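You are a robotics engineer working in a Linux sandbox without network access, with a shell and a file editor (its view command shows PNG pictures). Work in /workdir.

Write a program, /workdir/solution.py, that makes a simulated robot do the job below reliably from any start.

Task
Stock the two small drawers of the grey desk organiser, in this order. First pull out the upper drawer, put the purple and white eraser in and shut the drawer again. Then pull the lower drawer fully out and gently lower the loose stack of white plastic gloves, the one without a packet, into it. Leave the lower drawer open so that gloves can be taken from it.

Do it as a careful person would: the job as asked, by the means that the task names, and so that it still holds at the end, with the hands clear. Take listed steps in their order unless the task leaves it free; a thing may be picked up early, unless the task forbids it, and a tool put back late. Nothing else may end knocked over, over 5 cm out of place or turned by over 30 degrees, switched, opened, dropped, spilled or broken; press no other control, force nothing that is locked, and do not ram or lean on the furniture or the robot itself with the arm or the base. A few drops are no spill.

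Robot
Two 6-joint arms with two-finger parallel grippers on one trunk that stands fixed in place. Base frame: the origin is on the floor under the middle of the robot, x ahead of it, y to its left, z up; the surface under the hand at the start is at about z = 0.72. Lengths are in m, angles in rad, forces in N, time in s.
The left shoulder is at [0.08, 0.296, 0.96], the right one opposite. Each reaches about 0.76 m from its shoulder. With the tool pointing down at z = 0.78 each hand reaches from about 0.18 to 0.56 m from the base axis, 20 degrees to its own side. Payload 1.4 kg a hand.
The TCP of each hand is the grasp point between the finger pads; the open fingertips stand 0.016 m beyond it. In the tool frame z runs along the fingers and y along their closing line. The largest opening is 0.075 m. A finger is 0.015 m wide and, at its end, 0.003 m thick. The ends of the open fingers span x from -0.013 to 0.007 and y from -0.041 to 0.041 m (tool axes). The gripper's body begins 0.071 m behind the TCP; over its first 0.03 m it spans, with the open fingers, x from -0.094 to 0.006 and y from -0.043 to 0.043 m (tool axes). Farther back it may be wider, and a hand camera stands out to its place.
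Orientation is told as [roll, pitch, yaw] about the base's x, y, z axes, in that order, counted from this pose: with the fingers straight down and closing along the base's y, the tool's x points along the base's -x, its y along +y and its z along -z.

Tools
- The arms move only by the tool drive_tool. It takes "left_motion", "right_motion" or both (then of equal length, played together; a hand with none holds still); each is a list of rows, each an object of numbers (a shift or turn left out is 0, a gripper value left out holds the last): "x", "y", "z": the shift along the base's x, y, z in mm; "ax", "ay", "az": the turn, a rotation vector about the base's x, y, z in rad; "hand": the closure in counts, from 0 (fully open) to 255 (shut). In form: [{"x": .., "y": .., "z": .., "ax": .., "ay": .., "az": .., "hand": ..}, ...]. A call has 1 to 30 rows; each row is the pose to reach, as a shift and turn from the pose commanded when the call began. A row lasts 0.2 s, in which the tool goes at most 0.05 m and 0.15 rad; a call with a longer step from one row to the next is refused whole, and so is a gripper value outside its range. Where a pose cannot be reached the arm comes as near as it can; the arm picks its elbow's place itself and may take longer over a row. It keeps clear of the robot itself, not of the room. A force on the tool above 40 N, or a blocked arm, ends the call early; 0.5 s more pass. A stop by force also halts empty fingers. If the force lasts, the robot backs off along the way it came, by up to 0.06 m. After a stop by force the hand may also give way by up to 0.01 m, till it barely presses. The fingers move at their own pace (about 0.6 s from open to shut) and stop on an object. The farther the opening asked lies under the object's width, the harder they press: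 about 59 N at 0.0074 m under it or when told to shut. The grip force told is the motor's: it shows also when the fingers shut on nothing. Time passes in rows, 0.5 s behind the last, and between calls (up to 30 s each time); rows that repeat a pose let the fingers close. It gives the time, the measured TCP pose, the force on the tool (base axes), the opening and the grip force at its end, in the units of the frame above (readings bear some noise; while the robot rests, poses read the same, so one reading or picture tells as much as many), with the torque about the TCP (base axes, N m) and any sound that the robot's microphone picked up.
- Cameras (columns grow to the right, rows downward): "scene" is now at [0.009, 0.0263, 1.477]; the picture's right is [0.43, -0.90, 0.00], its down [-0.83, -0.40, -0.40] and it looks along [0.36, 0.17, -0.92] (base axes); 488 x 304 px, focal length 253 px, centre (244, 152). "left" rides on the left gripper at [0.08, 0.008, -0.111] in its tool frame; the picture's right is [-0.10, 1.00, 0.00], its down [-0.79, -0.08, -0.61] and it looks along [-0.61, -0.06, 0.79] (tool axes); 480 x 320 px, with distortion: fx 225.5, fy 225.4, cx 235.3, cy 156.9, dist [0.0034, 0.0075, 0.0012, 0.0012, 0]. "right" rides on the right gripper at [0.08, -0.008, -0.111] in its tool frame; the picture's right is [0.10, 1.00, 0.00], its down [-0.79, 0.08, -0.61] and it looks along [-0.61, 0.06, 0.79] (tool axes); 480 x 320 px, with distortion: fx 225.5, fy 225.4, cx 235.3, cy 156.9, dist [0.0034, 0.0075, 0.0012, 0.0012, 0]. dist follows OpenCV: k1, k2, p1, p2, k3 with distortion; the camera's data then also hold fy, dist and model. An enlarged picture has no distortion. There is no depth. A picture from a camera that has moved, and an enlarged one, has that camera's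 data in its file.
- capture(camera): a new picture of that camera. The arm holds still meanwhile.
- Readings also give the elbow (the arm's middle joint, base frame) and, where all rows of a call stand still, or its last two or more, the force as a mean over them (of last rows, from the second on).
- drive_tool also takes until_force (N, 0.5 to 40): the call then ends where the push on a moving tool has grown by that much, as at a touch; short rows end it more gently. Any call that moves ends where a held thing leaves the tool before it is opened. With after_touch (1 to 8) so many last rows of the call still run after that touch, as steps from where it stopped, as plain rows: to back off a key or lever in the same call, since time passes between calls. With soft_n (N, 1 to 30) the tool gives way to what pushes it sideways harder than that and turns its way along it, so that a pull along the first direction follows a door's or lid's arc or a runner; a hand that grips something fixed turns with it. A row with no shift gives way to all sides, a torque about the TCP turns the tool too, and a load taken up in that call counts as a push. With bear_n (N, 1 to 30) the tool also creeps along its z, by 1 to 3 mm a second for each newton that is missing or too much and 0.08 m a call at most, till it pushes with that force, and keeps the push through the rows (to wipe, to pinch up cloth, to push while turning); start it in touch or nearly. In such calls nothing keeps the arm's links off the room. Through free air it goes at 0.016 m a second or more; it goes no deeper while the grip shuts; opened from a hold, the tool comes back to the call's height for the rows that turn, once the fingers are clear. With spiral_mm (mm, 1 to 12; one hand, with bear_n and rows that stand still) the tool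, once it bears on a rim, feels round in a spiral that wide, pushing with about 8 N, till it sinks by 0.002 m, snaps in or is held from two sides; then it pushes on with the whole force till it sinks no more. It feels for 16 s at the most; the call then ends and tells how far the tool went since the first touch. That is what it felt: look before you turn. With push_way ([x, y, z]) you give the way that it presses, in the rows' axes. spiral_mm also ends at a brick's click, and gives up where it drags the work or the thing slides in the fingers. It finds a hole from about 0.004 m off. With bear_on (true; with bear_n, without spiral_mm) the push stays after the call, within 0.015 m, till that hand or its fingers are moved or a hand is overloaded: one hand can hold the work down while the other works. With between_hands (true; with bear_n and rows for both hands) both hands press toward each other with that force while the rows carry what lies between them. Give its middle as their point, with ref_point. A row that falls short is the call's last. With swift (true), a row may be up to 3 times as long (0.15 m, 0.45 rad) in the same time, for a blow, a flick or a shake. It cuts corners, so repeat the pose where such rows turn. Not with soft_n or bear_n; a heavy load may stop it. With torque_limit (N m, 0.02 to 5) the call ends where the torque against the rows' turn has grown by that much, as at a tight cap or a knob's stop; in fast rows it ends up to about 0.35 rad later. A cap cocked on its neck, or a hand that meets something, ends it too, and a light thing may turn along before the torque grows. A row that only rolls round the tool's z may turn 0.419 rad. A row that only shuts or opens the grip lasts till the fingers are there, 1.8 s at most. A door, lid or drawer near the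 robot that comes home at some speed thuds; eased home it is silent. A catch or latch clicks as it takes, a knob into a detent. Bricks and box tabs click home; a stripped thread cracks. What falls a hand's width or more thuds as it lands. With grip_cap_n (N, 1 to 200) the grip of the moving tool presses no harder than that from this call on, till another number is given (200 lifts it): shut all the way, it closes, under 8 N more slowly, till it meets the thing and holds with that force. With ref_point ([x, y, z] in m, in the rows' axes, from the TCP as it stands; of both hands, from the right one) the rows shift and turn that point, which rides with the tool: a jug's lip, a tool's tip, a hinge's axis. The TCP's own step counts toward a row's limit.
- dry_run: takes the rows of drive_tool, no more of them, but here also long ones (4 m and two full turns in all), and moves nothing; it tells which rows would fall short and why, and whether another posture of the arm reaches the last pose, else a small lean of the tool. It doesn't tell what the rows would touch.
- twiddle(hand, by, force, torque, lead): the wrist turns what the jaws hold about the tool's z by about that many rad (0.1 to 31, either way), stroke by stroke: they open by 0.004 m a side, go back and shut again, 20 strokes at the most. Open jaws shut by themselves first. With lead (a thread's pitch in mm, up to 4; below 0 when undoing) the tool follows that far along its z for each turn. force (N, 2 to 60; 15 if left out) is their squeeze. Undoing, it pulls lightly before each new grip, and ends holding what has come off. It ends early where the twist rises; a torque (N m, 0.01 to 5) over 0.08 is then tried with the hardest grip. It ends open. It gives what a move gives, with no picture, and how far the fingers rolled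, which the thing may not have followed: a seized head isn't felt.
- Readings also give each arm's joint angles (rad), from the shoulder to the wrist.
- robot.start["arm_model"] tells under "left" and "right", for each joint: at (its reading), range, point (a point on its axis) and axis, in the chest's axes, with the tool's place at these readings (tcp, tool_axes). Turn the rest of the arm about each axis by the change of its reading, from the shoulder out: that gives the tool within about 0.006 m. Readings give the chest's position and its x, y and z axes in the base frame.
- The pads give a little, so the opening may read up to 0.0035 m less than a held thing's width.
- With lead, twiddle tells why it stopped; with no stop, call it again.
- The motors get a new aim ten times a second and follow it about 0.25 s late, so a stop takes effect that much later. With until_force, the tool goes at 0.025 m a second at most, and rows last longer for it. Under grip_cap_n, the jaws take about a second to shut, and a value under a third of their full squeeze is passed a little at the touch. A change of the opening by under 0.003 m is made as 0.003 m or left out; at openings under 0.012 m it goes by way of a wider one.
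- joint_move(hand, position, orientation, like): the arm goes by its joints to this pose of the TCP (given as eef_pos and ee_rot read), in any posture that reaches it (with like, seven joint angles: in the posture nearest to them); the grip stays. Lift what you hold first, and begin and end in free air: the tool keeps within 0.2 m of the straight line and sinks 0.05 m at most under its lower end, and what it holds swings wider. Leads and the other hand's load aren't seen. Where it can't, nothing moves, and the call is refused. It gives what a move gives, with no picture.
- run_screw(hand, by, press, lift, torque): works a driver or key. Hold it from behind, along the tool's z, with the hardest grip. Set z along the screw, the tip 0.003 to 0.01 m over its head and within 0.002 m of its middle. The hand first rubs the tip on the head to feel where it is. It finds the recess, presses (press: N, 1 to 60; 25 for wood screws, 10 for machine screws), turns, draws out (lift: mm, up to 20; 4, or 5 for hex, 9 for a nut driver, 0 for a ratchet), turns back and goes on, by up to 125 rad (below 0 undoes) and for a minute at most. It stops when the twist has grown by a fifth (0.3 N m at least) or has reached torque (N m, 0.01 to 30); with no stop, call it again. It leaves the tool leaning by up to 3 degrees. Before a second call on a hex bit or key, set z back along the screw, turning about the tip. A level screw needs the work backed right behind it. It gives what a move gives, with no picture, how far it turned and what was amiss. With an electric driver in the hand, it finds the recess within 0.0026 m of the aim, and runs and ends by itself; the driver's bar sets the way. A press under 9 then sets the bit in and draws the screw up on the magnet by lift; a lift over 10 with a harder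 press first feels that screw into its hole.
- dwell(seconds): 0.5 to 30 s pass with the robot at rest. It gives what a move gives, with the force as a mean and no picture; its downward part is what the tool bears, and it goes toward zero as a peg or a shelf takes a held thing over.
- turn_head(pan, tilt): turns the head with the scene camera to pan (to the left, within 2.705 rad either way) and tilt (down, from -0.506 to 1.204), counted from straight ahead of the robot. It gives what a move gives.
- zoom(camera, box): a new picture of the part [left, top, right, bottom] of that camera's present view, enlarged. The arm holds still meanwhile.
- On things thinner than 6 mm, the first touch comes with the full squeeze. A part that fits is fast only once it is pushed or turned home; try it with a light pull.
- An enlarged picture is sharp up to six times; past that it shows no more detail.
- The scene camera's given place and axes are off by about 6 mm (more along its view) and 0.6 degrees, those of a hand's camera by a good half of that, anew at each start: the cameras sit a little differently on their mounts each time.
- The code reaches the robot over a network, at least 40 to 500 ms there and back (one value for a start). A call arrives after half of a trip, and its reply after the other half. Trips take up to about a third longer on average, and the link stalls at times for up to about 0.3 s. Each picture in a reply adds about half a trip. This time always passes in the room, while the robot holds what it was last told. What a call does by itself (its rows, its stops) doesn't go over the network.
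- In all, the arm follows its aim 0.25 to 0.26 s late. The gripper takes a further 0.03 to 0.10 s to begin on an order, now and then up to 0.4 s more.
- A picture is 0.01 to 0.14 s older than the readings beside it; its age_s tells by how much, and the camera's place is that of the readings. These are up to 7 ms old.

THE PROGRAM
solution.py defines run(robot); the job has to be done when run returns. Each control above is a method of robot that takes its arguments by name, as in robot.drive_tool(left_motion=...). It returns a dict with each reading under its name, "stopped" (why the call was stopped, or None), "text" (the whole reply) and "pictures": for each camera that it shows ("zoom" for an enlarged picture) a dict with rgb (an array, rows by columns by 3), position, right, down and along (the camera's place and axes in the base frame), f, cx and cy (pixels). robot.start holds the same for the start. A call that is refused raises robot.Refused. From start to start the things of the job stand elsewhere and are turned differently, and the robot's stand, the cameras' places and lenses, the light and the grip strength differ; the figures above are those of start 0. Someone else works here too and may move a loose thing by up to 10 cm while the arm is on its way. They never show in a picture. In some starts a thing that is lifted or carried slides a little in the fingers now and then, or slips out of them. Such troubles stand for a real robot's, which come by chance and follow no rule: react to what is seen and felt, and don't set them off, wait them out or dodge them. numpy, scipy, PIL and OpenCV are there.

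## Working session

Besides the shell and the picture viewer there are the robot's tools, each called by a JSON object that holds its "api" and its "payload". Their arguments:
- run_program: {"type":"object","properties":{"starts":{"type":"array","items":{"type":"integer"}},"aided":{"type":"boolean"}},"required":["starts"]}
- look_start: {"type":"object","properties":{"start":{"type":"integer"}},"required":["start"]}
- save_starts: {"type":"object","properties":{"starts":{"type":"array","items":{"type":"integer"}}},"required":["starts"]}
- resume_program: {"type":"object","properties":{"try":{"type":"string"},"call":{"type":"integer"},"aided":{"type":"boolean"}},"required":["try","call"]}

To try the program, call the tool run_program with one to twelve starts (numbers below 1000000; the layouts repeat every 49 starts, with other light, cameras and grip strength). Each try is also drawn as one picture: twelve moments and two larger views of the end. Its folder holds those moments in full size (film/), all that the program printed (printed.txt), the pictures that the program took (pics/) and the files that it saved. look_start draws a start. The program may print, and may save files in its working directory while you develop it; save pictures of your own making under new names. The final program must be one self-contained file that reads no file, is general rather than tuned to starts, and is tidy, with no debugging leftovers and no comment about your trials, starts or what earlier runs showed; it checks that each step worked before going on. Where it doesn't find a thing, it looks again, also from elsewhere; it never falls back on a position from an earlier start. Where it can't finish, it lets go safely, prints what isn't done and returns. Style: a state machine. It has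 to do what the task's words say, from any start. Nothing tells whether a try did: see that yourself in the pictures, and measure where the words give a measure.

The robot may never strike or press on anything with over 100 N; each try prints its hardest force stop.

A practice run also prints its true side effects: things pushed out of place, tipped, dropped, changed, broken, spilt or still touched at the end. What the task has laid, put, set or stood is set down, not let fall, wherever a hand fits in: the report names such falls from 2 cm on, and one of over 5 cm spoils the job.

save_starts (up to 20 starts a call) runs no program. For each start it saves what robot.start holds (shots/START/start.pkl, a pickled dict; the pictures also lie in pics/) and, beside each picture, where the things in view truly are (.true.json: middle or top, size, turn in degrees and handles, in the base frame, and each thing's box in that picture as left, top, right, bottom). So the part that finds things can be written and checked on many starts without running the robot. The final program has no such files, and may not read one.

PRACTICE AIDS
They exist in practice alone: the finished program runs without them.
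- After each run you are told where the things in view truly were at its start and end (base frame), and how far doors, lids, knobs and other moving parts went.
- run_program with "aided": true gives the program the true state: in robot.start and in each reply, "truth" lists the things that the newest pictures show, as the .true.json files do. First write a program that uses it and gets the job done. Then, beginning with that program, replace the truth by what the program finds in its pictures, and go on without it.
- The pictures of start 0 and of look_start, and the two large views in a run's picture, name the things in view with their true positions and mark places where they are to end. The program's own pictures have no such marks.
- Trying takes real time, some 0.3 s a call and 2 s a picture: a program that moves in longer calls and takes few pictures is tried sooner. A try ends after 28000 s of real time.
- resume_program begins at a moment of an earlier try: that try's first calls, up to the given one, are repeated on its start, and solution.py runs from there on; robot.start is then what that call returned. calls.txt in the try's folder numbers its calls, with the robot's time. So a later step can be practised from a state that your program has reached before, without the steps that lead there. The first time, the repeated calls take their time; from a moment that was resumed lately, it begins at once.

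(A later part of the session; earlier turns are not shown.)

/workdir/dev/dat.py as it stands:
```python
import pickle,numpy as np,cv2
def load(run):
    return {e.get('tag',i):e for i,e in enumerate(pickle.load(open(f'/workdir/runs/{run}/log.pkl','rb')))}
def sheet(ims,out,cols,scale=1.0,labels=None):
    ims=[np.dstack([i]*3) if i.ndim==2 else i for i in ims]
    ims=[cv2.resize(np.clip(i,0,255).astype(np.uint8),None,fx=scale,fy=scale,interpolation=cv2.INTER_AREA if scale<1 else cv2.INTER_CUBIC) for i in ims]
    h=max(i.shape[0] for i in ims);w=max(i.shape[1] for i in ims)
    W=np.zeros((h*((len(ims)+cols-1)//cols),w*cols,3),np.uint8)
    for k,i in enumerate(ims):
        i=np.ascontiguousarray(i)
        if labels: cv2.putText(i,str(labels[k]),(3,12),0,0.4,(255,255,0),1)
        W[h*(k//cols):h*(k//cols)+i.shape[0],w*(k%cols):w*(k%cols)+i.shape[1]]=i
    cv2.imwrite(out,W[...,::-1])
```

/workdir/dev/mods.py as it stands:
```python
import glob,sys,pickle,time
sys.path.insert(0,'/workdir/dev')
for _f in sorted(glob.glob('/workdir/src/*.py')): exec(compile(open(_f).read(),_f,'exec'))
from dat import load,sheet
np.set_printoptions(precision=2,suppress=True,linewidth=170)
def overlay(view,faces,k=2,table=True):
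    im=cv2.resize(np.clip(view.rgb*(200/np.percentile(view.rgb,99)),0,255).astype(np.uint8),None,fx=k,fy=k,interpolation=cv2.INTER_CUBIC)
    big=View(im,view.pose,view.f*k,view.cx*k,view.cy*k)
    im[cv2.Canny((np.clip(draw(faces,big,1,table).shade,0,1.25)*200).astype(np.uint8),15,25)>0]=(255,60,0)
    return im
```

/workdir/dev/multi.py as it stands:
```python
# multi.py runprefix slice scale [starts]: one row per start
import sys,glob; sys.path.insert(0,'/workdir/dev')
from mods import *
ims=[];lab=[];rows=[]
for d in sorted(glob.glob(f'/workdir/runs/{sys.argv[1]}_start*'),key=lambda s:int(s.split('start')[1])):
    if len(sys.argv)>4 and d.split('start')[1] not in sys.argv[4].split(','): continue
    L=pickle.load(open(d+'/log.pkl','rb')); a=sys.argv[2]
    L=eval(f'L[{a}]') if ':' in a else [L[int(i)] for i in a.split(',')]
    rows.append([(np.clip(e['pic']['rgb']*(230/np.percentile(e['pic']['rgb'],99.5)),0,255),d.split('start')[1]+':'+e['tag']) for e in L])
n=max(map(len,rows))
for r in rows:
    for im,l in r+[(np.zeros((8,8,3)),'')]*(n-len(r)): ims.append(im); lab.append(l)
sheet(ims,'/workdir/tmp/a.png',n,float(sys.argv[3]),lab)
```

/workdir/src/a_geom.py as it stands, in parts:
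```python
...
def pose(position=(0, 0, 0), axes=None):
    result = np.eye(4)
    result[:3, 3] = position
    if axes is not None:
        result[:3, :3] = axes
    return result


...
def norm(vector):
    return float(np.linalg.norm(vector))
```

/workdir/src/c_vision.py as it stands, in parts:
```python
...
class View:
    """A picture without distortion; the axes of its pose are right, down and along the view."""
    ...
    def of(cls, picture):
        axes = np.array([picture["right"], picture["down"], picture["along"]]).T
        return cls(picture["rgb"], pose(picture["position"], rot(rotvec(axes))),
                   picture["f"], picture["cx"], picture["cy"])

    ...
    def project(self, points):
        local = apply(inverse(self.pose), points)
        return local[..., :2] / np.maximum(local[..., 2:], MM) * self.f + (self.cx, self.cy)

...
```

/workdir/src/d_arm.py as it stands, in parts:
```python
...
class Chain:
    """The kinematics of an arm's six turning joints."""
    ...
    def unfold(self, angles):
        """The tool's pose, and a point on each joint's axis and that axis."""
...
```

{"api": "run_program", "payload": {"starts": [0,1,2,3,28,33,14,15], "aided": true}}

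```text
start 0: the program ran to its end; ended at 112 s after 44 calls; force stops 0; side effects: none; picture: runs/013_start0/film.png
truly, at the start (base frame, m): upper organiser drawer middle [0.645, 0.188, 0.789], slid to 0.0 (shut 0.0, open 0.145); eraser middle [0.382, 0.304, 0.726], turned 136.0 degrees; lower organiser drawer middle [0.645, 0.188, 0.739], slid to 0.0 (shut 0.0, open 0.145); loose stack of plastic gloves middle [0.403, -0.021, 0.723], its own corners [[0.336, -0.078, 0.722], [0.469, -0.08, 0.723], [0.459, 0.059, 0.723], [0.328, 0.039, 0.722]], 100% lying open; lower drawer top [0.646, 0.188, 0.728], turned -90.0 degrees; pen middle [0.588, -0.415, 0.725], turned -84.0 degrees; pen middle [0.618, -0.41, 0.725], turned -94.0 degrees; marker pen middle [0.653, -0.42, 0.729], turned -87.0 degrees; glue stick middle [0.7, -0.372, 0.768], turned -70.0 degrees; antiseptic tube middle [0.75, -0.455, 0.776], turned -120.0 degrees; lid middle [0.81, -0.445, 0.81], turned -130.0 degrees
truly, at the end (base frame, m): upper organiser drawer middle [0.644, 0.187, 0.789], slid to 0.0 (shut 0.0, open 0.145); eraser middle [0.382, 0.304, 0.726], turned 136.0 degrees; lower organiser drawer middle [0.499, 0.186, 0.739], slid to 0.1448 (shut 0.0, open 0.145); loose stack of plastic gloves middle [0.483, 0.189, 0.74], its own corners [[0.417, 0.155, 0.731], [0.526, 0.142, 0.757], [0.535, 0.231, 0.731], [0.415, 0.229, 0.733]], 73% lying open; lower drawer top [0.5, 0.186, 0.728], turned -89.0 degrees; packet of large gloves middle [0.511, 0.592, 0.723], its own corners [[0.397, 0.5, 0.721], [0.513, 0.505, 0.72], [0.513, 0.68, 0.72], [0.399, 0.684, 0.726]], 75% lying open; pen middle [0.588, -0.415, 0.725], turned -84.0 degrees
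truly, parts that move: upper organiser drawer slides from 0 (shut) to 145 (open) mm: 0 at the start, 0 to 0 on the way, 0 at the end; lower organiser drawer slides from 0 (shut) to 145 (open) mm: 0 at the start, 0 to 145 on the way, 144.8 at the end
bear 14 [array([-2.3,  0. , 49.3]), 0.0047] [0.61, 0.64, 0.62, 0.6, 0.65, 0.59, 0.62]
[ 18.5 -10.3  10.5] [ 18.5 -10.3  10.5] [-4.4  5.1 13.1] [ 25.6 -16.2  11.3] 0.0062
  call 34 capture None {'taken': ''}
[-71.5  -1.4 181. ] [0.67, 0.68, 0.23]
[[-59.5  -7.6 -83. ]
 [ 28.5 -43.6 -28. ]
 [ 44.5  35.4 -63. ]
 [-43.5  41.4 -79. ]]
   G ([0.483, 0.189, 0.74], 0.76, [[0.417, 0.155, 0.731], [0.526, 0.142, 0.757], [0.535, 0.231, 0.731], [0.415, 0.229, 0.733]])

start 1: the program ran to its end; ended at 86 s after 44 calls; force stops 0; side effects: none; picture: runs/013_start1/film.png
truly, at the start (base frame, m): upper organiser drawer middle [0.645, 0.188, 0.789], slid to 0.0 (shut 0.0, open 0.145); eraser middle [0.441, 0.406, 0.726], turned 25.0 degrees; lower organiser drawer middle [0.645, 0.188, 0.739], slid to 0.0 (shut 0.0, open 0.145); loose stack of plastic gloves middle [0.403, -0.021, 0.723], its own corners [[0.336, -0.078, 0.722], [0.469, -0.08, 0.723], [0.459, 0.059, 0.723], [0.328, 0.039, 0.722]], 100% lying open; pen middle [0.588, -0.415, 0.725], turned -84.0 degrees; pen middle [0.618, -0.41, 0.725], turned -94.0 degrees; marker pen middle [0.653, -0.42, 0.729], turned -87.0 degrees; glue stick middle [0.7, -0.372, 0.768], turned -70.0 degrees; antiseptic tube middle [0.75, -0.455, 0.776], turned -120.0 degrees; lid middle [0.81, -0.445, 0.81], turned -130.0 degrees
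truly, at the end (base frame, m): upper organiser drawer middle [0.643, 0.19, 0.789], slid to 0.0 (shut 0.0, open 0.145); eraser middle [0.441, 0.406, 0.726], turned 25.0 degrees; lower organiser drawer middle [0.498, 0.193, 0.739], slid to 0.145 (shut 0.0, open 0.145); loose stack of plastic gloves middle [0.488, 0.194, 0.743], its own corners [[0.437, 0.231, 0.731], [0.531, 0.147, 0.731], [0.515, 0.237, 0.731], [0.426, 0.237, 0.731]], 70% lying open; lower drawer top [0.499, 0.193, 0.728], turned -91.0 degrees; packet of large gloves middle [0.511, 0.592, 0.723], its own corners [[0.397, 0.5, 0.721], [0.513, 0.505, 0.72], [0.513, 0.68, 0.72], [0.399, 0.684, 0.726]], 75% lying open; pen middle [0.588, -0.415, 0.725], turned -84.0 degrees
truly, parts that move: upper organiser drawer slides from 0 (shut) to 145 (open) mm: 0 at the start, 0 to 0 on the way, 0 at the end; lower organiser drawer slides from 0 (shut) to 145 (open) mm: 0 at the start, 0 to 145 on the way, 145 at the end
bear 8 [array([-2.1,  1.1, 49.4]), 0.0046] [0.64, 0.62, 0.62, 0.61, 0.65, 0.61, 0.62]
[ 6.5 -6.2  4.5] [ 6.5 -6.2  4.5] [-2.6  3.7  8.5] [ 13.1 -12.7   5.2] 0.0066
  call 34 capture None {'taken': ''}
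[-74.6   0.6 179.6] [0.67, 0.71, 0.27]
[[-70.4  -6.6 -35.6]
 [ 42.6 -33.6 -48.6]
 [ 33.6  46.4 -49.6]
 [-51.4  52.4  -7.6]]
   G ([0.488, 0.194, 0.743], 0.768, [[0.437, 0.231, 0.731], [0.531, 0.147, 0.731], [0.515, 0.237, 0.731], [0.426, 0.237, 0.731]])

start 2: the program ran to its end; ended at 106 s after 46 calls; force stops 0; side effects: none; picture: runs/013_start2/film.png
truly, at the start (base frame, m): upper organiser drawer middle [0.695, 0.188, 0.789], slid to 0.0 (shut 0.0, open 0.145); eraser middle [0.454, 0.311, 0.726], turned 24.0 degrees; lower organiser drawer middle [0.695, 0.188, 0.739], slid to 0.0 (shut 0.0, open 0.145); loose stack of plastic gloves middle [0.453, -0.021, 0.723], its own corners [[0.386, -0.078, 0.722], [0.518, -0.081, 0.723], [0.509, 0.059, 0.723], [0.378, 0.039, 0.722]], 100% lying open
truly, at the end (base frame, m): upper organiser drawer middle [0.694, 0.187, 0.789], slid to 0.0 (shut 0.0, open 0.145); eraser middle [0.454, 0.311, 0.726], turned 24.0 degrees; lower organiser drawer middle [0.55, 0.186, 0.739], slid to 0.1436 (shut 0.0, open 0.145); loose stack of plastic gloves middle [0.533, 0.19, 0.74], its own corners [[0.481, 0.141, 0.731], [0.597, 0.142, 0.731], [0.56, 0.231, 0.774], [0.478, 0.186, 0.731]], 80% lying open; lower drawer top [0.551, 0.186, 0.728], turned -90.0 degrees; packet of large gloves middle [0.561, 0.592, 0.723], its own corners [[0.448, 0.499, 0.721], [0.563, 0.505, 0.72], [0.563, 0.68, 0.72], [0.449, 0.684, 0.726]], 75% lying open
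truly, parts that move: upper organiser drawer slides from 0 (shut) to 145 (open) mm: 0 at the start, 0 to 0 on the way, 0 at the end; lower organiser drawer slides from 0 (shut) to 145 (open) mm: 0 at the start, 0 to 145 on the way, 143.6 at the end
ff 10 [array([-3.8,  1.1, 49.8]), 0.0035] [0.59, 0.65, 0.62, 0.59, 0.65, 0.63, 0.62]
[ 3.2 -3.2 12.5] [ 3.1 -1.9 11.4] [-2.5  2.4 14.8] [10.1 -5.5 12.3] 0.0093
  call 36 capture None {'taken': ''}
[-71.2  -2.  186.8] [0.68, 0.69, 0.2]
[[-47.8 -43.  -18.8]
 [ 41.2 -41.  -23.8]
 [ 23.2  48.  -66.8]
 [-86.8  18.  -42.8]]
   G ([0.533, 0.19, 0.74], 0.774, [[0.481, 0.141, 0.731], [0.597, 0.142, 0.731], [0.56, 0.231, 0.774], [0.478, 0.186, 0.731]])

start 3: the program ran to its end; ended at 90 s after 46 calls; force stops 0; side effects: none; picture: runs/013_start3/film.png
truly, at the start (base frame, m): upper organiser drawer middle [0.695, 0.238, 0.789], slid to 0.0 (shut 0.0, open 0.145); eraser middle [0.489, 0.5, 0.726], turned -8.0 degrees; lower organiser drawer middle [0.695, 0.238, 0.739], slid to 0.0 (shut 0.0, open 0.145); loose stack of plastic gloves middle [0.453, 0.029, 0.723], its own corners [[0.386, -0.028, 0.722], [0.519, -0.03, 0.723], [0.509, 0.109, 0.723], [0.378, 0.089, 0.722]], 100% lying open; lower drawer top [0.696, 0.238, 0.728], turned -90.0 degrees; pen middle [0.638, -0.365, 0.725], turned -84.0 degrees; pen middle [0.668, -0.36, 0.725], turned -94.0 degrees; marker pen middle [0.703, -0.37, 0.729], turned -87.0 degrees; glue stick middle [0.75, -0.322, 0.768], turned -70.0 degrees; antiseptic tube middle [0.8, -0.405, 0.776], turned -120.0 degrees
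truly, at the end (base frame, m): upper organiser drawer middle [0.695, 0.238, 0.789], slid to 0.0001 (shut 0.0, open 0.145); eraser middle [0.489, 0.5, 0.726], turned -8.0 degrees; lower organiser drawer middle [0.55, 0.238, 0.739], slid to 0.145 (shut 0.0, open 0.145); loose stack of plastic gloves middle [0.535, 0.238, 0.739], its own corners [[0.48, 0.194, 0.732], [0.598, 0.194, 0.732], [0.565, 0.282, 0.771], [0.47, 0.282, 0.731]], 83% lying open; lower drawer top [0.551, 0.238, 0.728], turned -90.0 degrees; packet of large gloves middle [0.561, 0.642, 0.723], its own corners [[0.447, 0.55, 0.721], [0.563, 0.555, 0.72], [0.563, 0.73, 0.72], [0.449, 0.734, 0.726]], 75% lying open
truly, parts that move: upper organiser drawer slides from 0 (shut) to 145 (open) mm: 0 at the start, 0 to 0.1 on the way, 0.1 at the end; lower organiser drawer slides from 0 (shut) to 145 (open) mm: 0 at the start, 0 to 145 on the way, 145 at the end
ff 18 [array([-3.4, -1.1, 49.6]), 0.0036] [0.6, 0.64, 0.63, 0.61, 0.66, 0.63, 0.58]
[ 2.8 -3.2  7.5] [-0.1 -1.9  2.8] [-1.1  0.3 22. ] [ 4.6 -6.4  2.4] 0.0103
  call 36 capture None {'taken': ''}
[-73.3   2.7 183.4] [0.68, 0.68, 0.19]
[[-64.7 -20.7 -24.4]
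 [ 49.3 -39.7 -34.4]
 [ 31.3  44.3 -51.4]
 [-65.7  42.3 -16.4]]
   G ([0.535, 0.238, 0.739], 0.771, [[0.48, 0.194, 0.732], [0.598, 0.194, 0.732], [0.565, 0.282, 0.771], [0.47, 0.282, 0.731]])

start 28: the program ran to its end; ended at 54 s after 24 calls; force stops 0; side effects: none; picture: runs/013_start28/film.png
truly, at the start (base frame, m): upper organiser drawer middle [0.745, 0.138, 0.789], slid to 0.0 (shut 0.0, open 0.145); eraser middle [0.473, 0.118, 0.726], turned 72.0 degrees; lower organiser drawer middle [0.745, 0.138, 0.739], slid to 0.0 (shut 0.0, open 0.145); loose stack of plastic gloves middle [0.503, -0.071, 0.723], its own corners [[0.436, -0.128, 0.722], [0.568, -0.131, 0.723], [0.559, 0.009, 0.723], [0.428, -0.011, 0.722]], 100% lying open
truly, at the end (base frame, m): upper organiser drawer middle [0.744, 0.137, 0.789], slid to 0.0 (shut 0.0, open 0.145); eraser middle [0.473, 0.118, 0.726], turned 72.0 degrees; lower organiser drawer middle [0.602, 0.137, 0.739], slid to 0.1425 (shut 0.0, open 0.145); loose stack of plastic gloves middle [0.503, -0.071, 0.723], its own corners [[0.436, -0.128, 0.722], [0.568, -0.131, 0.723], [0.559, 0.009, 0.723], [0.428, -0.011, 0.722]], 100% lying open; lower drawer top [0.603, 0.137, 0.728], turned -90.0 degrees; desk organiser middle [0.75, 0.049, 0.776], turned -90.0 degrees
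truly, parts that move: upper organiser drawer slides from 0 (shut) to 145 (open) mm: 0 at the start, 0 to 0 on the way, 0 at the end; lower organiser drawer slides from 0 (shut) to 145 (open) mm: 0 at the start, 0 to 142.5 on the way, 142.5 at the end
bear 14 [array([-2.9, -0.5, 49.7]), 0.0042] [0.54, 0.66, 0.6, 0.59, 0.6, 0.63, 0.64]
); G=np.array(robot.thing('loose')['centre']); G[2]=0.72
    ~~~~^^^^^^^^^^^^^^^^^^^^^^
  File "solution.py", line 546, in go
    stopped = self.follow([row for start, end in zip(corners, corners[1:])
                           for row in self.line(start, end, step)], opening, **options)
  File "solution.py", line 525, in follow
    stopped = self.send(changes, opening, **options)
  File "solution.py", line 509, in send
    self.note(self.robot.drive_tool(**{self.side + "_motion": rows}, **options))
              ~~~~~~~~~~~~~~~~~~~~~^^^^^^^^^^^^^^^^^^^^^^^^^^^^^^^^^^^^^^^^^^^^
  File "solution.py", line 566, in call
    r=f(**kw); s.n+=1
           ~~~~~~~~~~~~^^
Refused: row 27 steps farther than a row can; nothing moved

start 33: the program ran to its end; ended at 90 s after 44 calls; force stops 0; side effects: none; picture: runs/013_start33/film.png
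truly, at the start (base frame, m): upper organiser drawer middle [0.745, 0.238, 0.789], slid to 0.0 (shut 0.0, open 0.145); eraser middle [0.309, 0.338, 0.726], turned 59.0 degrees; upper drawer top [0.746, 0.238, 0.778], turned -90.0 degrees; lower organiser drawer middle [0.745, 0.238, 0.739], slid to 0.0 (shut 0.0, open 0.145); loose stack of plastic gloves middle [0.503, 0.029, 0.723], its own corners [[0.436, -0.028, 0.722], [0.569, -0.03, 0.723], [0.559, 0.109, 0.723], [0.428, 0.089, 0.722]], 100% lying open; pen middle [0.688, -0.365, 0.725], turned -84.0 degrees; pen middle [0.718, -0.36, 0.725], turned -94.0 degrees; marker pen middle [0.753, -0.37, 0.729], turned -87.0 degrees; glue stick middle [0.8, -0.322, 0.768], turned -70.0 degrees
truly, at the end (base frame, m): upper organiser drawer middle [0.744, 0.239, 0.789], slid to 0.0001 (shut 0.0, open 0.145); eraser middle [0.309, 0.338, 0.726], turned 59.0 degrees; lower organiser drawer middle [0.599, 0.239, 0.739], slid to 0.1449 (shut 0.0, open 0.145); loose stack of plastic gloves middle [0.586, 0.241, 0.741], its own corners [[0.52, 0.203, 0.731], [0.639, 0.195, 0.747], [0.625, 0.273, 0.731], [0.52, 0.284, 0.741]], 80% lying open; lower drawer top [0.6, 0.239, 0.728], turned -90.0 degrees; packet of large gloves middle [0.611, 0.642, 0.723], its own corners [[0.497, 0.55, 0.721], [0.613, 0.555, 0.72], [0.613, 0.73, 0.72], [0.499, 0.734, 0.726]], 75% lying open
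truly, parts that move: upper organiser drawer slides from 0 (shut) to 145 (open) mm: 0 at the start, 0 to 0.1 on the way, 0.1 at the end; lower organiser drawer slides from 0 (shut) to 145 (open) mm: 0 at the start, 0 to 145 on the way, 144.9 at the end
bear 8 [array([-1.8, -0.8, 49.2]), 0.0046] [0.62, 0.69, 0.65, 0.6, 0.65, 0.62, 0.62]
[ 9.1 -7.3  6.2] [ 9.1 -7.3  6.2] [-2.7  2.1  6.2] [ 15.9 -12.5   7.5] 0.008
  call 34 capture None {'taken': ''}
[-73.4  -0.5 183.9] [0.69, 0.69, 0.24]
[[-61.6 -26.5 -37.9]
 [ 37.4 -48.5 -23.9]
 [ 38.4  36.5 -49.9]
 [-68.6  26.5 -33.9]]
   G ([0.586, 0.241, 0.741], 0.762, [[0.52, 0.203, 0.731], [0.639, 0.195, 0.747], [0.625, 0.273, 0.731], [0.52, 0.284, 0.741]])

start 14: the program ran to its end; ended at 101 s after 46 calls; force stops 0; side effects: none; picture: runs/013_start14/film.png
truly, at the start (base frame, m): upper organiser drawer middle [0.645, 0.188, 0.789], slid to 0.0 (shut 0.0, open 0.145); eraser middle [0.456, 0.432, 0.726], turned -81.0 degrees; upper drawer top [0.646, 0.188, 0.778], turned -90.0 degrees; lower organiser drawer middle [0.645, 0.188, 0.739], slid to 0.0 (shut 0.0, open 0.145); loose stack of plastic gloves middle [0.403, -0.021, 0.723], its own corners [[0.336, -0.078, 0.722], [0.469, -0.08, 0.723], [0.459, 0.059, 0.723], [0.328, 0.039, 0.722]], 100% lying open; pen middle [0.588, -0.415, 0.725], turned -84.0 degrees; pen middle [0.618, -0.41, 0.725], turned -94.0 degrees; marker pen middle [0.653, -0.42, 0.729], turned -87.0 degrees; glue stick middle [0.7, -0.372, 0.768], turned -70.0 degrees; antiseptic tube middle [0.75, -0.455, 0.776], turned -120.0 degrees; lid middle [0.81, -0.445, 0.81], turned -130.0 degrees
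truly, at the end (base frame, m): upper organiser drawer middle [0.644, 0.189, 0.789], slid to 0.0 (shut 0.0, open 0.145); eraser middle [0.456, 0.432, 0.726], turned -81.0 degrees; lower organiser drawer middle [0.499, 0.19, 0.739], slid to 0.145 (shut 0.0, open 0.145); loose stack of plastic gloves middle [0.485, 0.188, 0.741], its own corners [[0.432, 0.146, 0.731], [0.544, 0.145, 0.732], [0.504, 0.234, 0.731], [0.419, 0.235, 0.74]], 79% lying open; lower drawer top [0.5, 0.19, 0.728], turned -90.0 degrees; packet of large gloves middle [0.511, 0.592, 0.723], its own corners [[0.397, 0.5, 0.721], [0.513, 0.505, 0.72], [0.513, 0.68, 0.72], [0.399, 0.684, 0.726]], 75% lying open; pen middle [0.588, -0.415, 0.725], turned -84.0 degrees
truly, parts that move: upper organiser drawer slides from 0 (shut) to 145 (open) mm: 0 at the start, 0 to 0 on the way, 0 at the end; lower organiser drawer slides from 0 (shut) to 145 (open) mm: 0 at the start, 0 to 145 on the way, 145 at the end
ff 10 [array([-1.6, -0.4, 49.2]), 0.0046] [0.6, 0.69, 0.62, 0.64, 0.69, 0.65, 0.63]
[ 3.2 -5.2  6.5] [ 1.6 -4.3  3.5] [-0.3  0.7 15. ] [  5.  -11.6   3.9] 0.0096
  call 36 capture None {'taken': ''}
[-72.8   1.4 179.8] [0.65, 0.69, 0.25]
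[[-63.2 -27.4 -22.8]
 [ 47.8 -37.4 -35.8]
 [ 28.8  37.6 -51.8]
 [-54.2  49.6 -14.8]]
   G ([0.485, 0.188, 0.741], 0.762, [[0.432, 0.146, 0.731], [0.544, 0.145, 0.732], [0.504, 0.234, 0.731], [0.419, 0.235, 0.74]])

start 15: the program ran to its end; ended at 97 s after 46 calls; force stops 0; side effects: none; picture: runs/013_start15/film.png
truly, at the start (base frame, m): upper organiser drawer middle [0.745, 0.138, 0.789], slid to 0.0 (shut 0.0, open 0.145); eraser middle [0.364, 0.418, 0.726], turned 50.0 degrees; lower organiser drawer middle [0.745, 0.138, 0.739], slid to 0.0 (shut 0.0, open 0.145); loose stack of plastic gloves middle [0.503, -0.071, 0.723], its own corners [[0.436, -0.128, 0.722], [0.568, -0.131, 0.723], [0.559, 0.009, 0.723], [0.428, -0.011, 0.722]], 100% lying open
truly, at the end (base frame, m): upper organiser drawer middle [0.744, 0.138, 0.789], slid to 0.0001 (shut 0.0, open 0.145); eraser middle [0.364, 0.418, 0.726], turned 50.0 degrees; lower organiser drawer middle [0.599, 0.138, 0.739], slid to 0.145 (shut 0.0, open 0.145); loose stack of plastic gloves middle [0.58, 0.14, 0.739], its own corners [[0.527, 0.093, 0.731], [0.645, 0.098, 0.732], [0.597, 0.18, 0.774], [0.516, 0.178, 0.75]], 81% lying open; lower drawer top [0.6, 0.138, 0.728], turned -90.0 degrees; packet of large gloves middle [0.611, 0.542, 0.723], its own corners [[0.498, 0.449, 0.721], [0.613, 0.455, 0.72], [0.613, 0.63, 0.72], [0.499, 0.634, 0.726]], 75% lying open
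truly, parts that move: upper organiser drawer slides from 0 (shut) to 145 (open) mm: 0 at the start, 0 to 0.1 on the way, 0.1 at the end; lower organiser drawer slides from 0 (shut) to 145 (open) mm: 0 at the start, 0 to 145 on the way, 145 at the end
ff 18 [array([-2.1, -0.9, 49.4]), 0.0044] [0.57, 0.65, 0.63, 0.52, 0.56, 0.64, 0.59]
[ 5.  -5.8  9.7] [ 2.  -3.4  3.2] [ 3.2 -2.9 19.3] [ 5.4 -4.2  3.8] 0.0097
  call 36 capture None {'taken': ''}
[-74.7   0.9 178.9] [0.65, 0.65, 0.11]
[[-60.3 -43.9 -12.9]
 [ 40.7 -39.9  -7.9]
 [ 23.7  52.1 -59.9]
 [-76.3   0.1 -58.9]]
   G ([0.58, 0.14, 0.739], 0.774, [[0.527, 0.093, 0.731], [0.645, 0.098, 0.732], [0.597, 0.18, 0.774], [0.516, 0.178, 0.75]])
```

```bash
cd /workdir; python3 dev/multi.py 013 -8: 0.42
```

```text
(no output)
```

View /workdir/tmp/a.png

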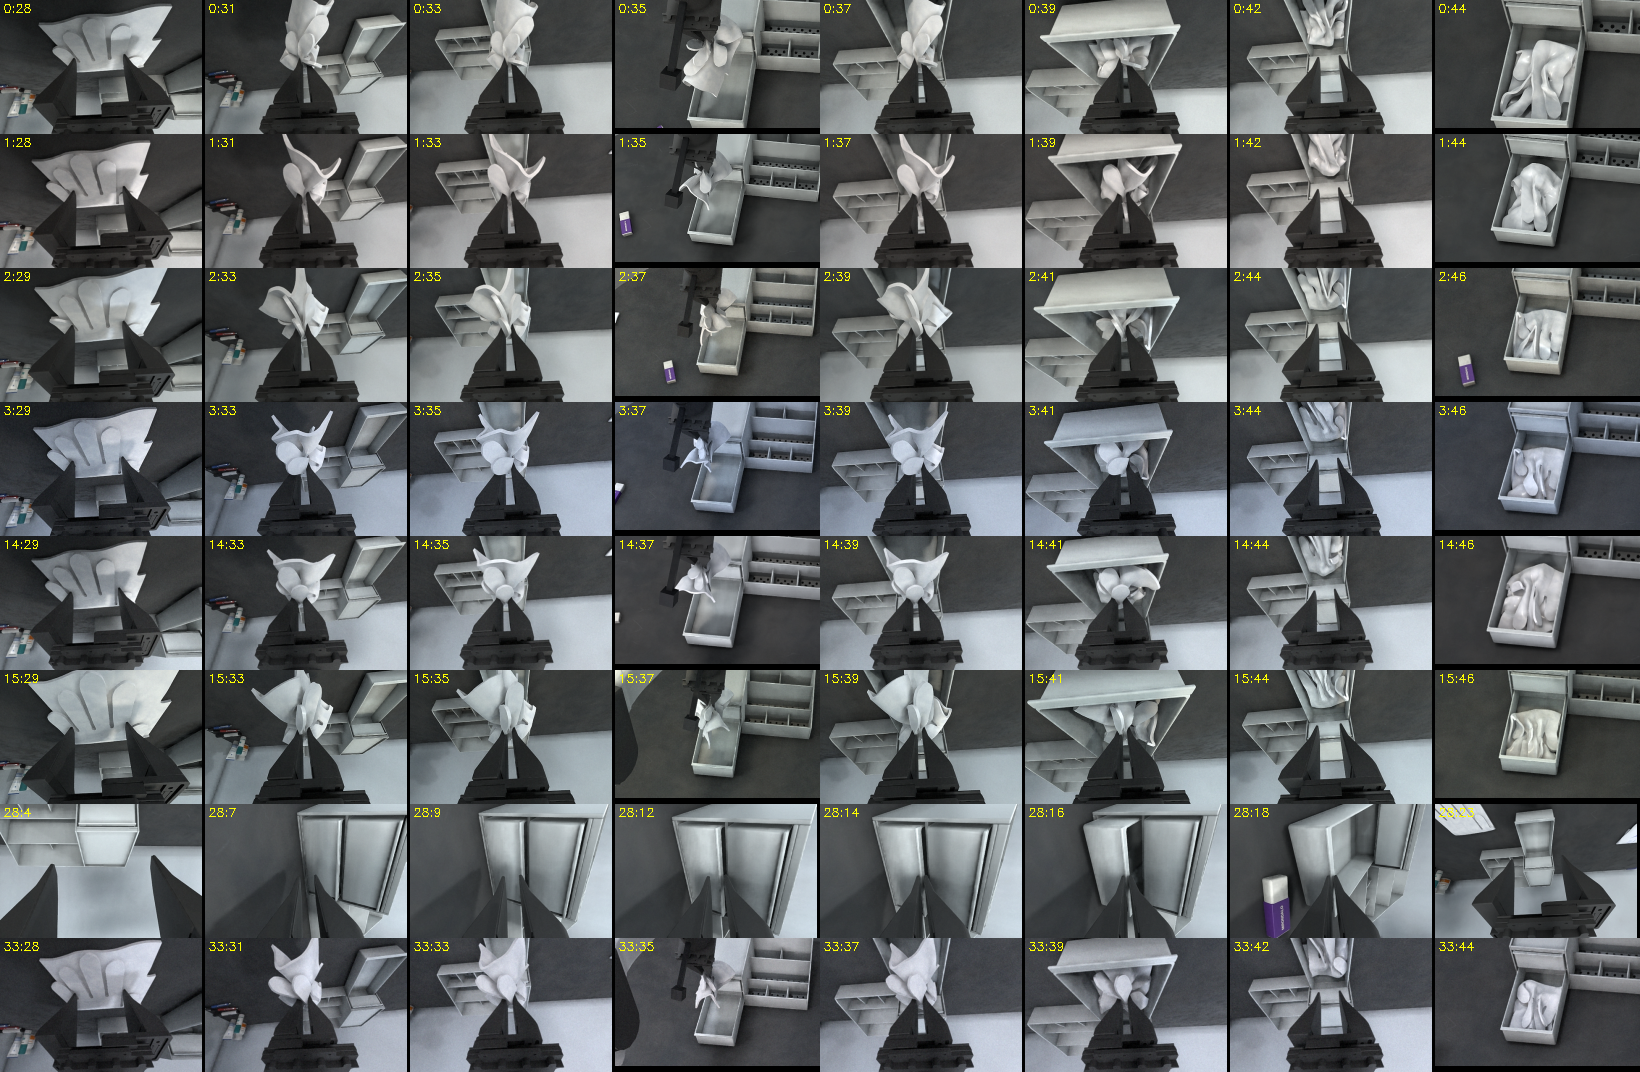

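```bash
cd /workdir && cat > /tmp/a.py <<'E'
import sys; sys.path.insert(0,'/workdir/dev')
from mods import *
import json,glob
st=pickle.load(open('/workdir/shots/0/start.pkl','rb')); ch=Chain(st['arm_model']['left'],pose(st['chest position']))
print(ch.low,ch.high,ch.home)
for e in np.arange(0,3.2,0.2):
    q=ch.home.copy(); q[2]=e; t,p,a=ch.unfold(q); print('%.1f %.3f'%(e,norm(p[3]-p[1])),end='; ')
ims=[];lab=[]
def crop(v,P,w=0.05):
    u=v.project(np.array(P)); r=int(w*v.f/norm(v.pose[:3,3]-P)*1.2); x,y=int(u[0]),int(u[1])
    if not(r*.6<x<v.rgb.shape[1]-r*.6 and r*.6<y<v.rgb.shape[0]-r*.6): return None
    im=cv2.getRectSubPix(v.rgb,(2*r,2*r),(x,y)); return cv2.resize(im,(200,200),interpolation=cv2.INTER_CUBIC)*(230/np.percentile(v.rgb,99.5)),r
out=[]
for d in glob.glob('/workdir/runs/0*/log.pkl'):
    for e in pickle.load(open(d,'rb')):
        for t in e.get('truth') or []:
            if t['name']=='eraser' and 'box' in t:
                c=crop(View.of(e['pic']),t['centre'])
                if c: out.append((c[1],c[0],d.split('/')[3]+str(e.get('tag'))))
out.sort(key=lambda o:-o[0])
sheet([o[1] for o in out[:16]],'/workdir/tmp/a.png',8,1,[o[2][4:] for o in out[:16]])
E
python3 /tmp/a.py
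```

```text
[-2.58 -1.54  0.03 -1.54  0.03 -2.06] [3.02 2.06 3.05 1.54 3.11 2.06] [0.18 0.1  1.6  1.46 1.57 0.18]
0.0 0.513; 0.2 0.516; 0.4 0.515; 0.6 0.508; 0.8 0.496; 1.0 0.479; 1.2 0.458; 1.4 0.432; 1.6 0.401; 1.8 0.367; 2.0 0.329; 2.2 0.288; 2.4 0.243; 2.6 0.197; 2.8 0.148; 3.0 0.099; Traceback (most recent call last):
  File "/tmp/a.py", line 21, in <module>
    sheet([o[1] for o in out[:16]],'/workdir/tmp/a.png',8,1,[o[2][4:] for o in out[:16]])
    ~~~~~^^^^^^^^^^^^^^^^^^^^^^^^^^^^^^^^^^^^^^^^^^^^^^^^^^^^^^^^^^^^^^^^^^^^^^^^^^^^^^^^
  File "/workdir/dev/dat.py", line 7, in sheet
    h=max(i.shape[0] for i in ims);w=max(i.shape[1] for i in ims)
ValueError: max() iterable argument is empty
```

View /workdir/tmp/a.png

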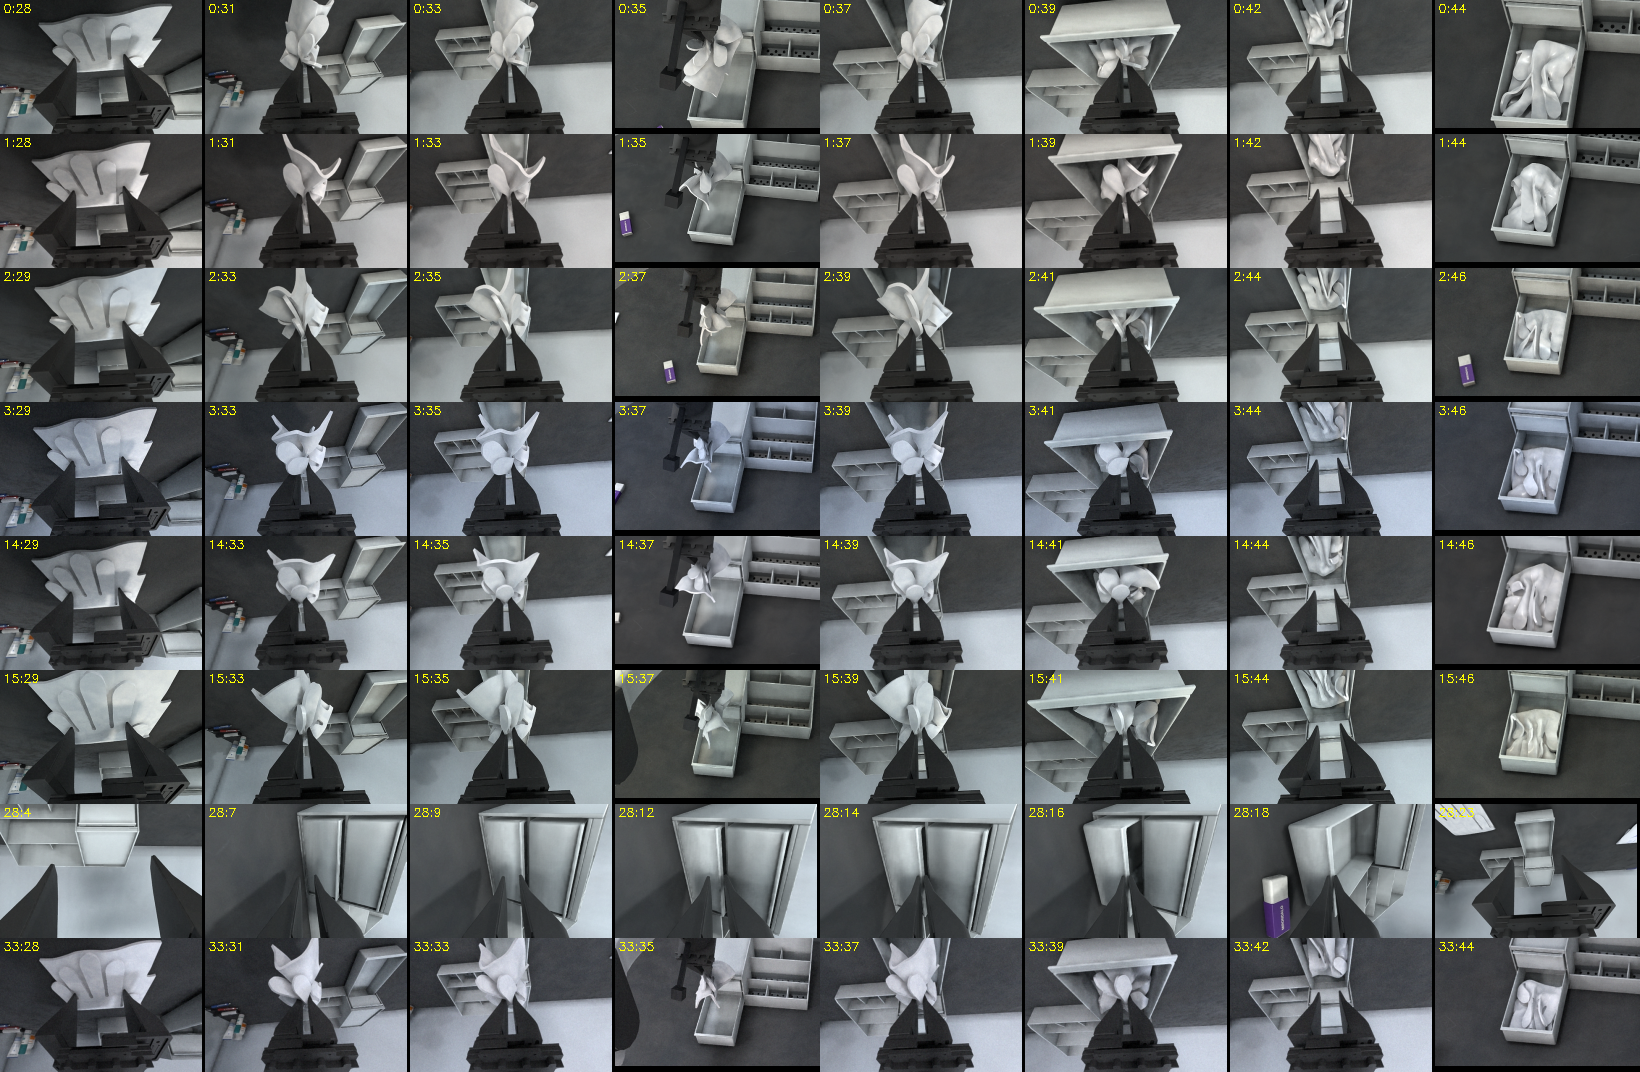

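```bash
cd /workdir && sed -i "s/ and 'box' in t//" /tmp/a.py && python3 /tmp/a.py >/dev/null && echo ok
```

```text
ok
```

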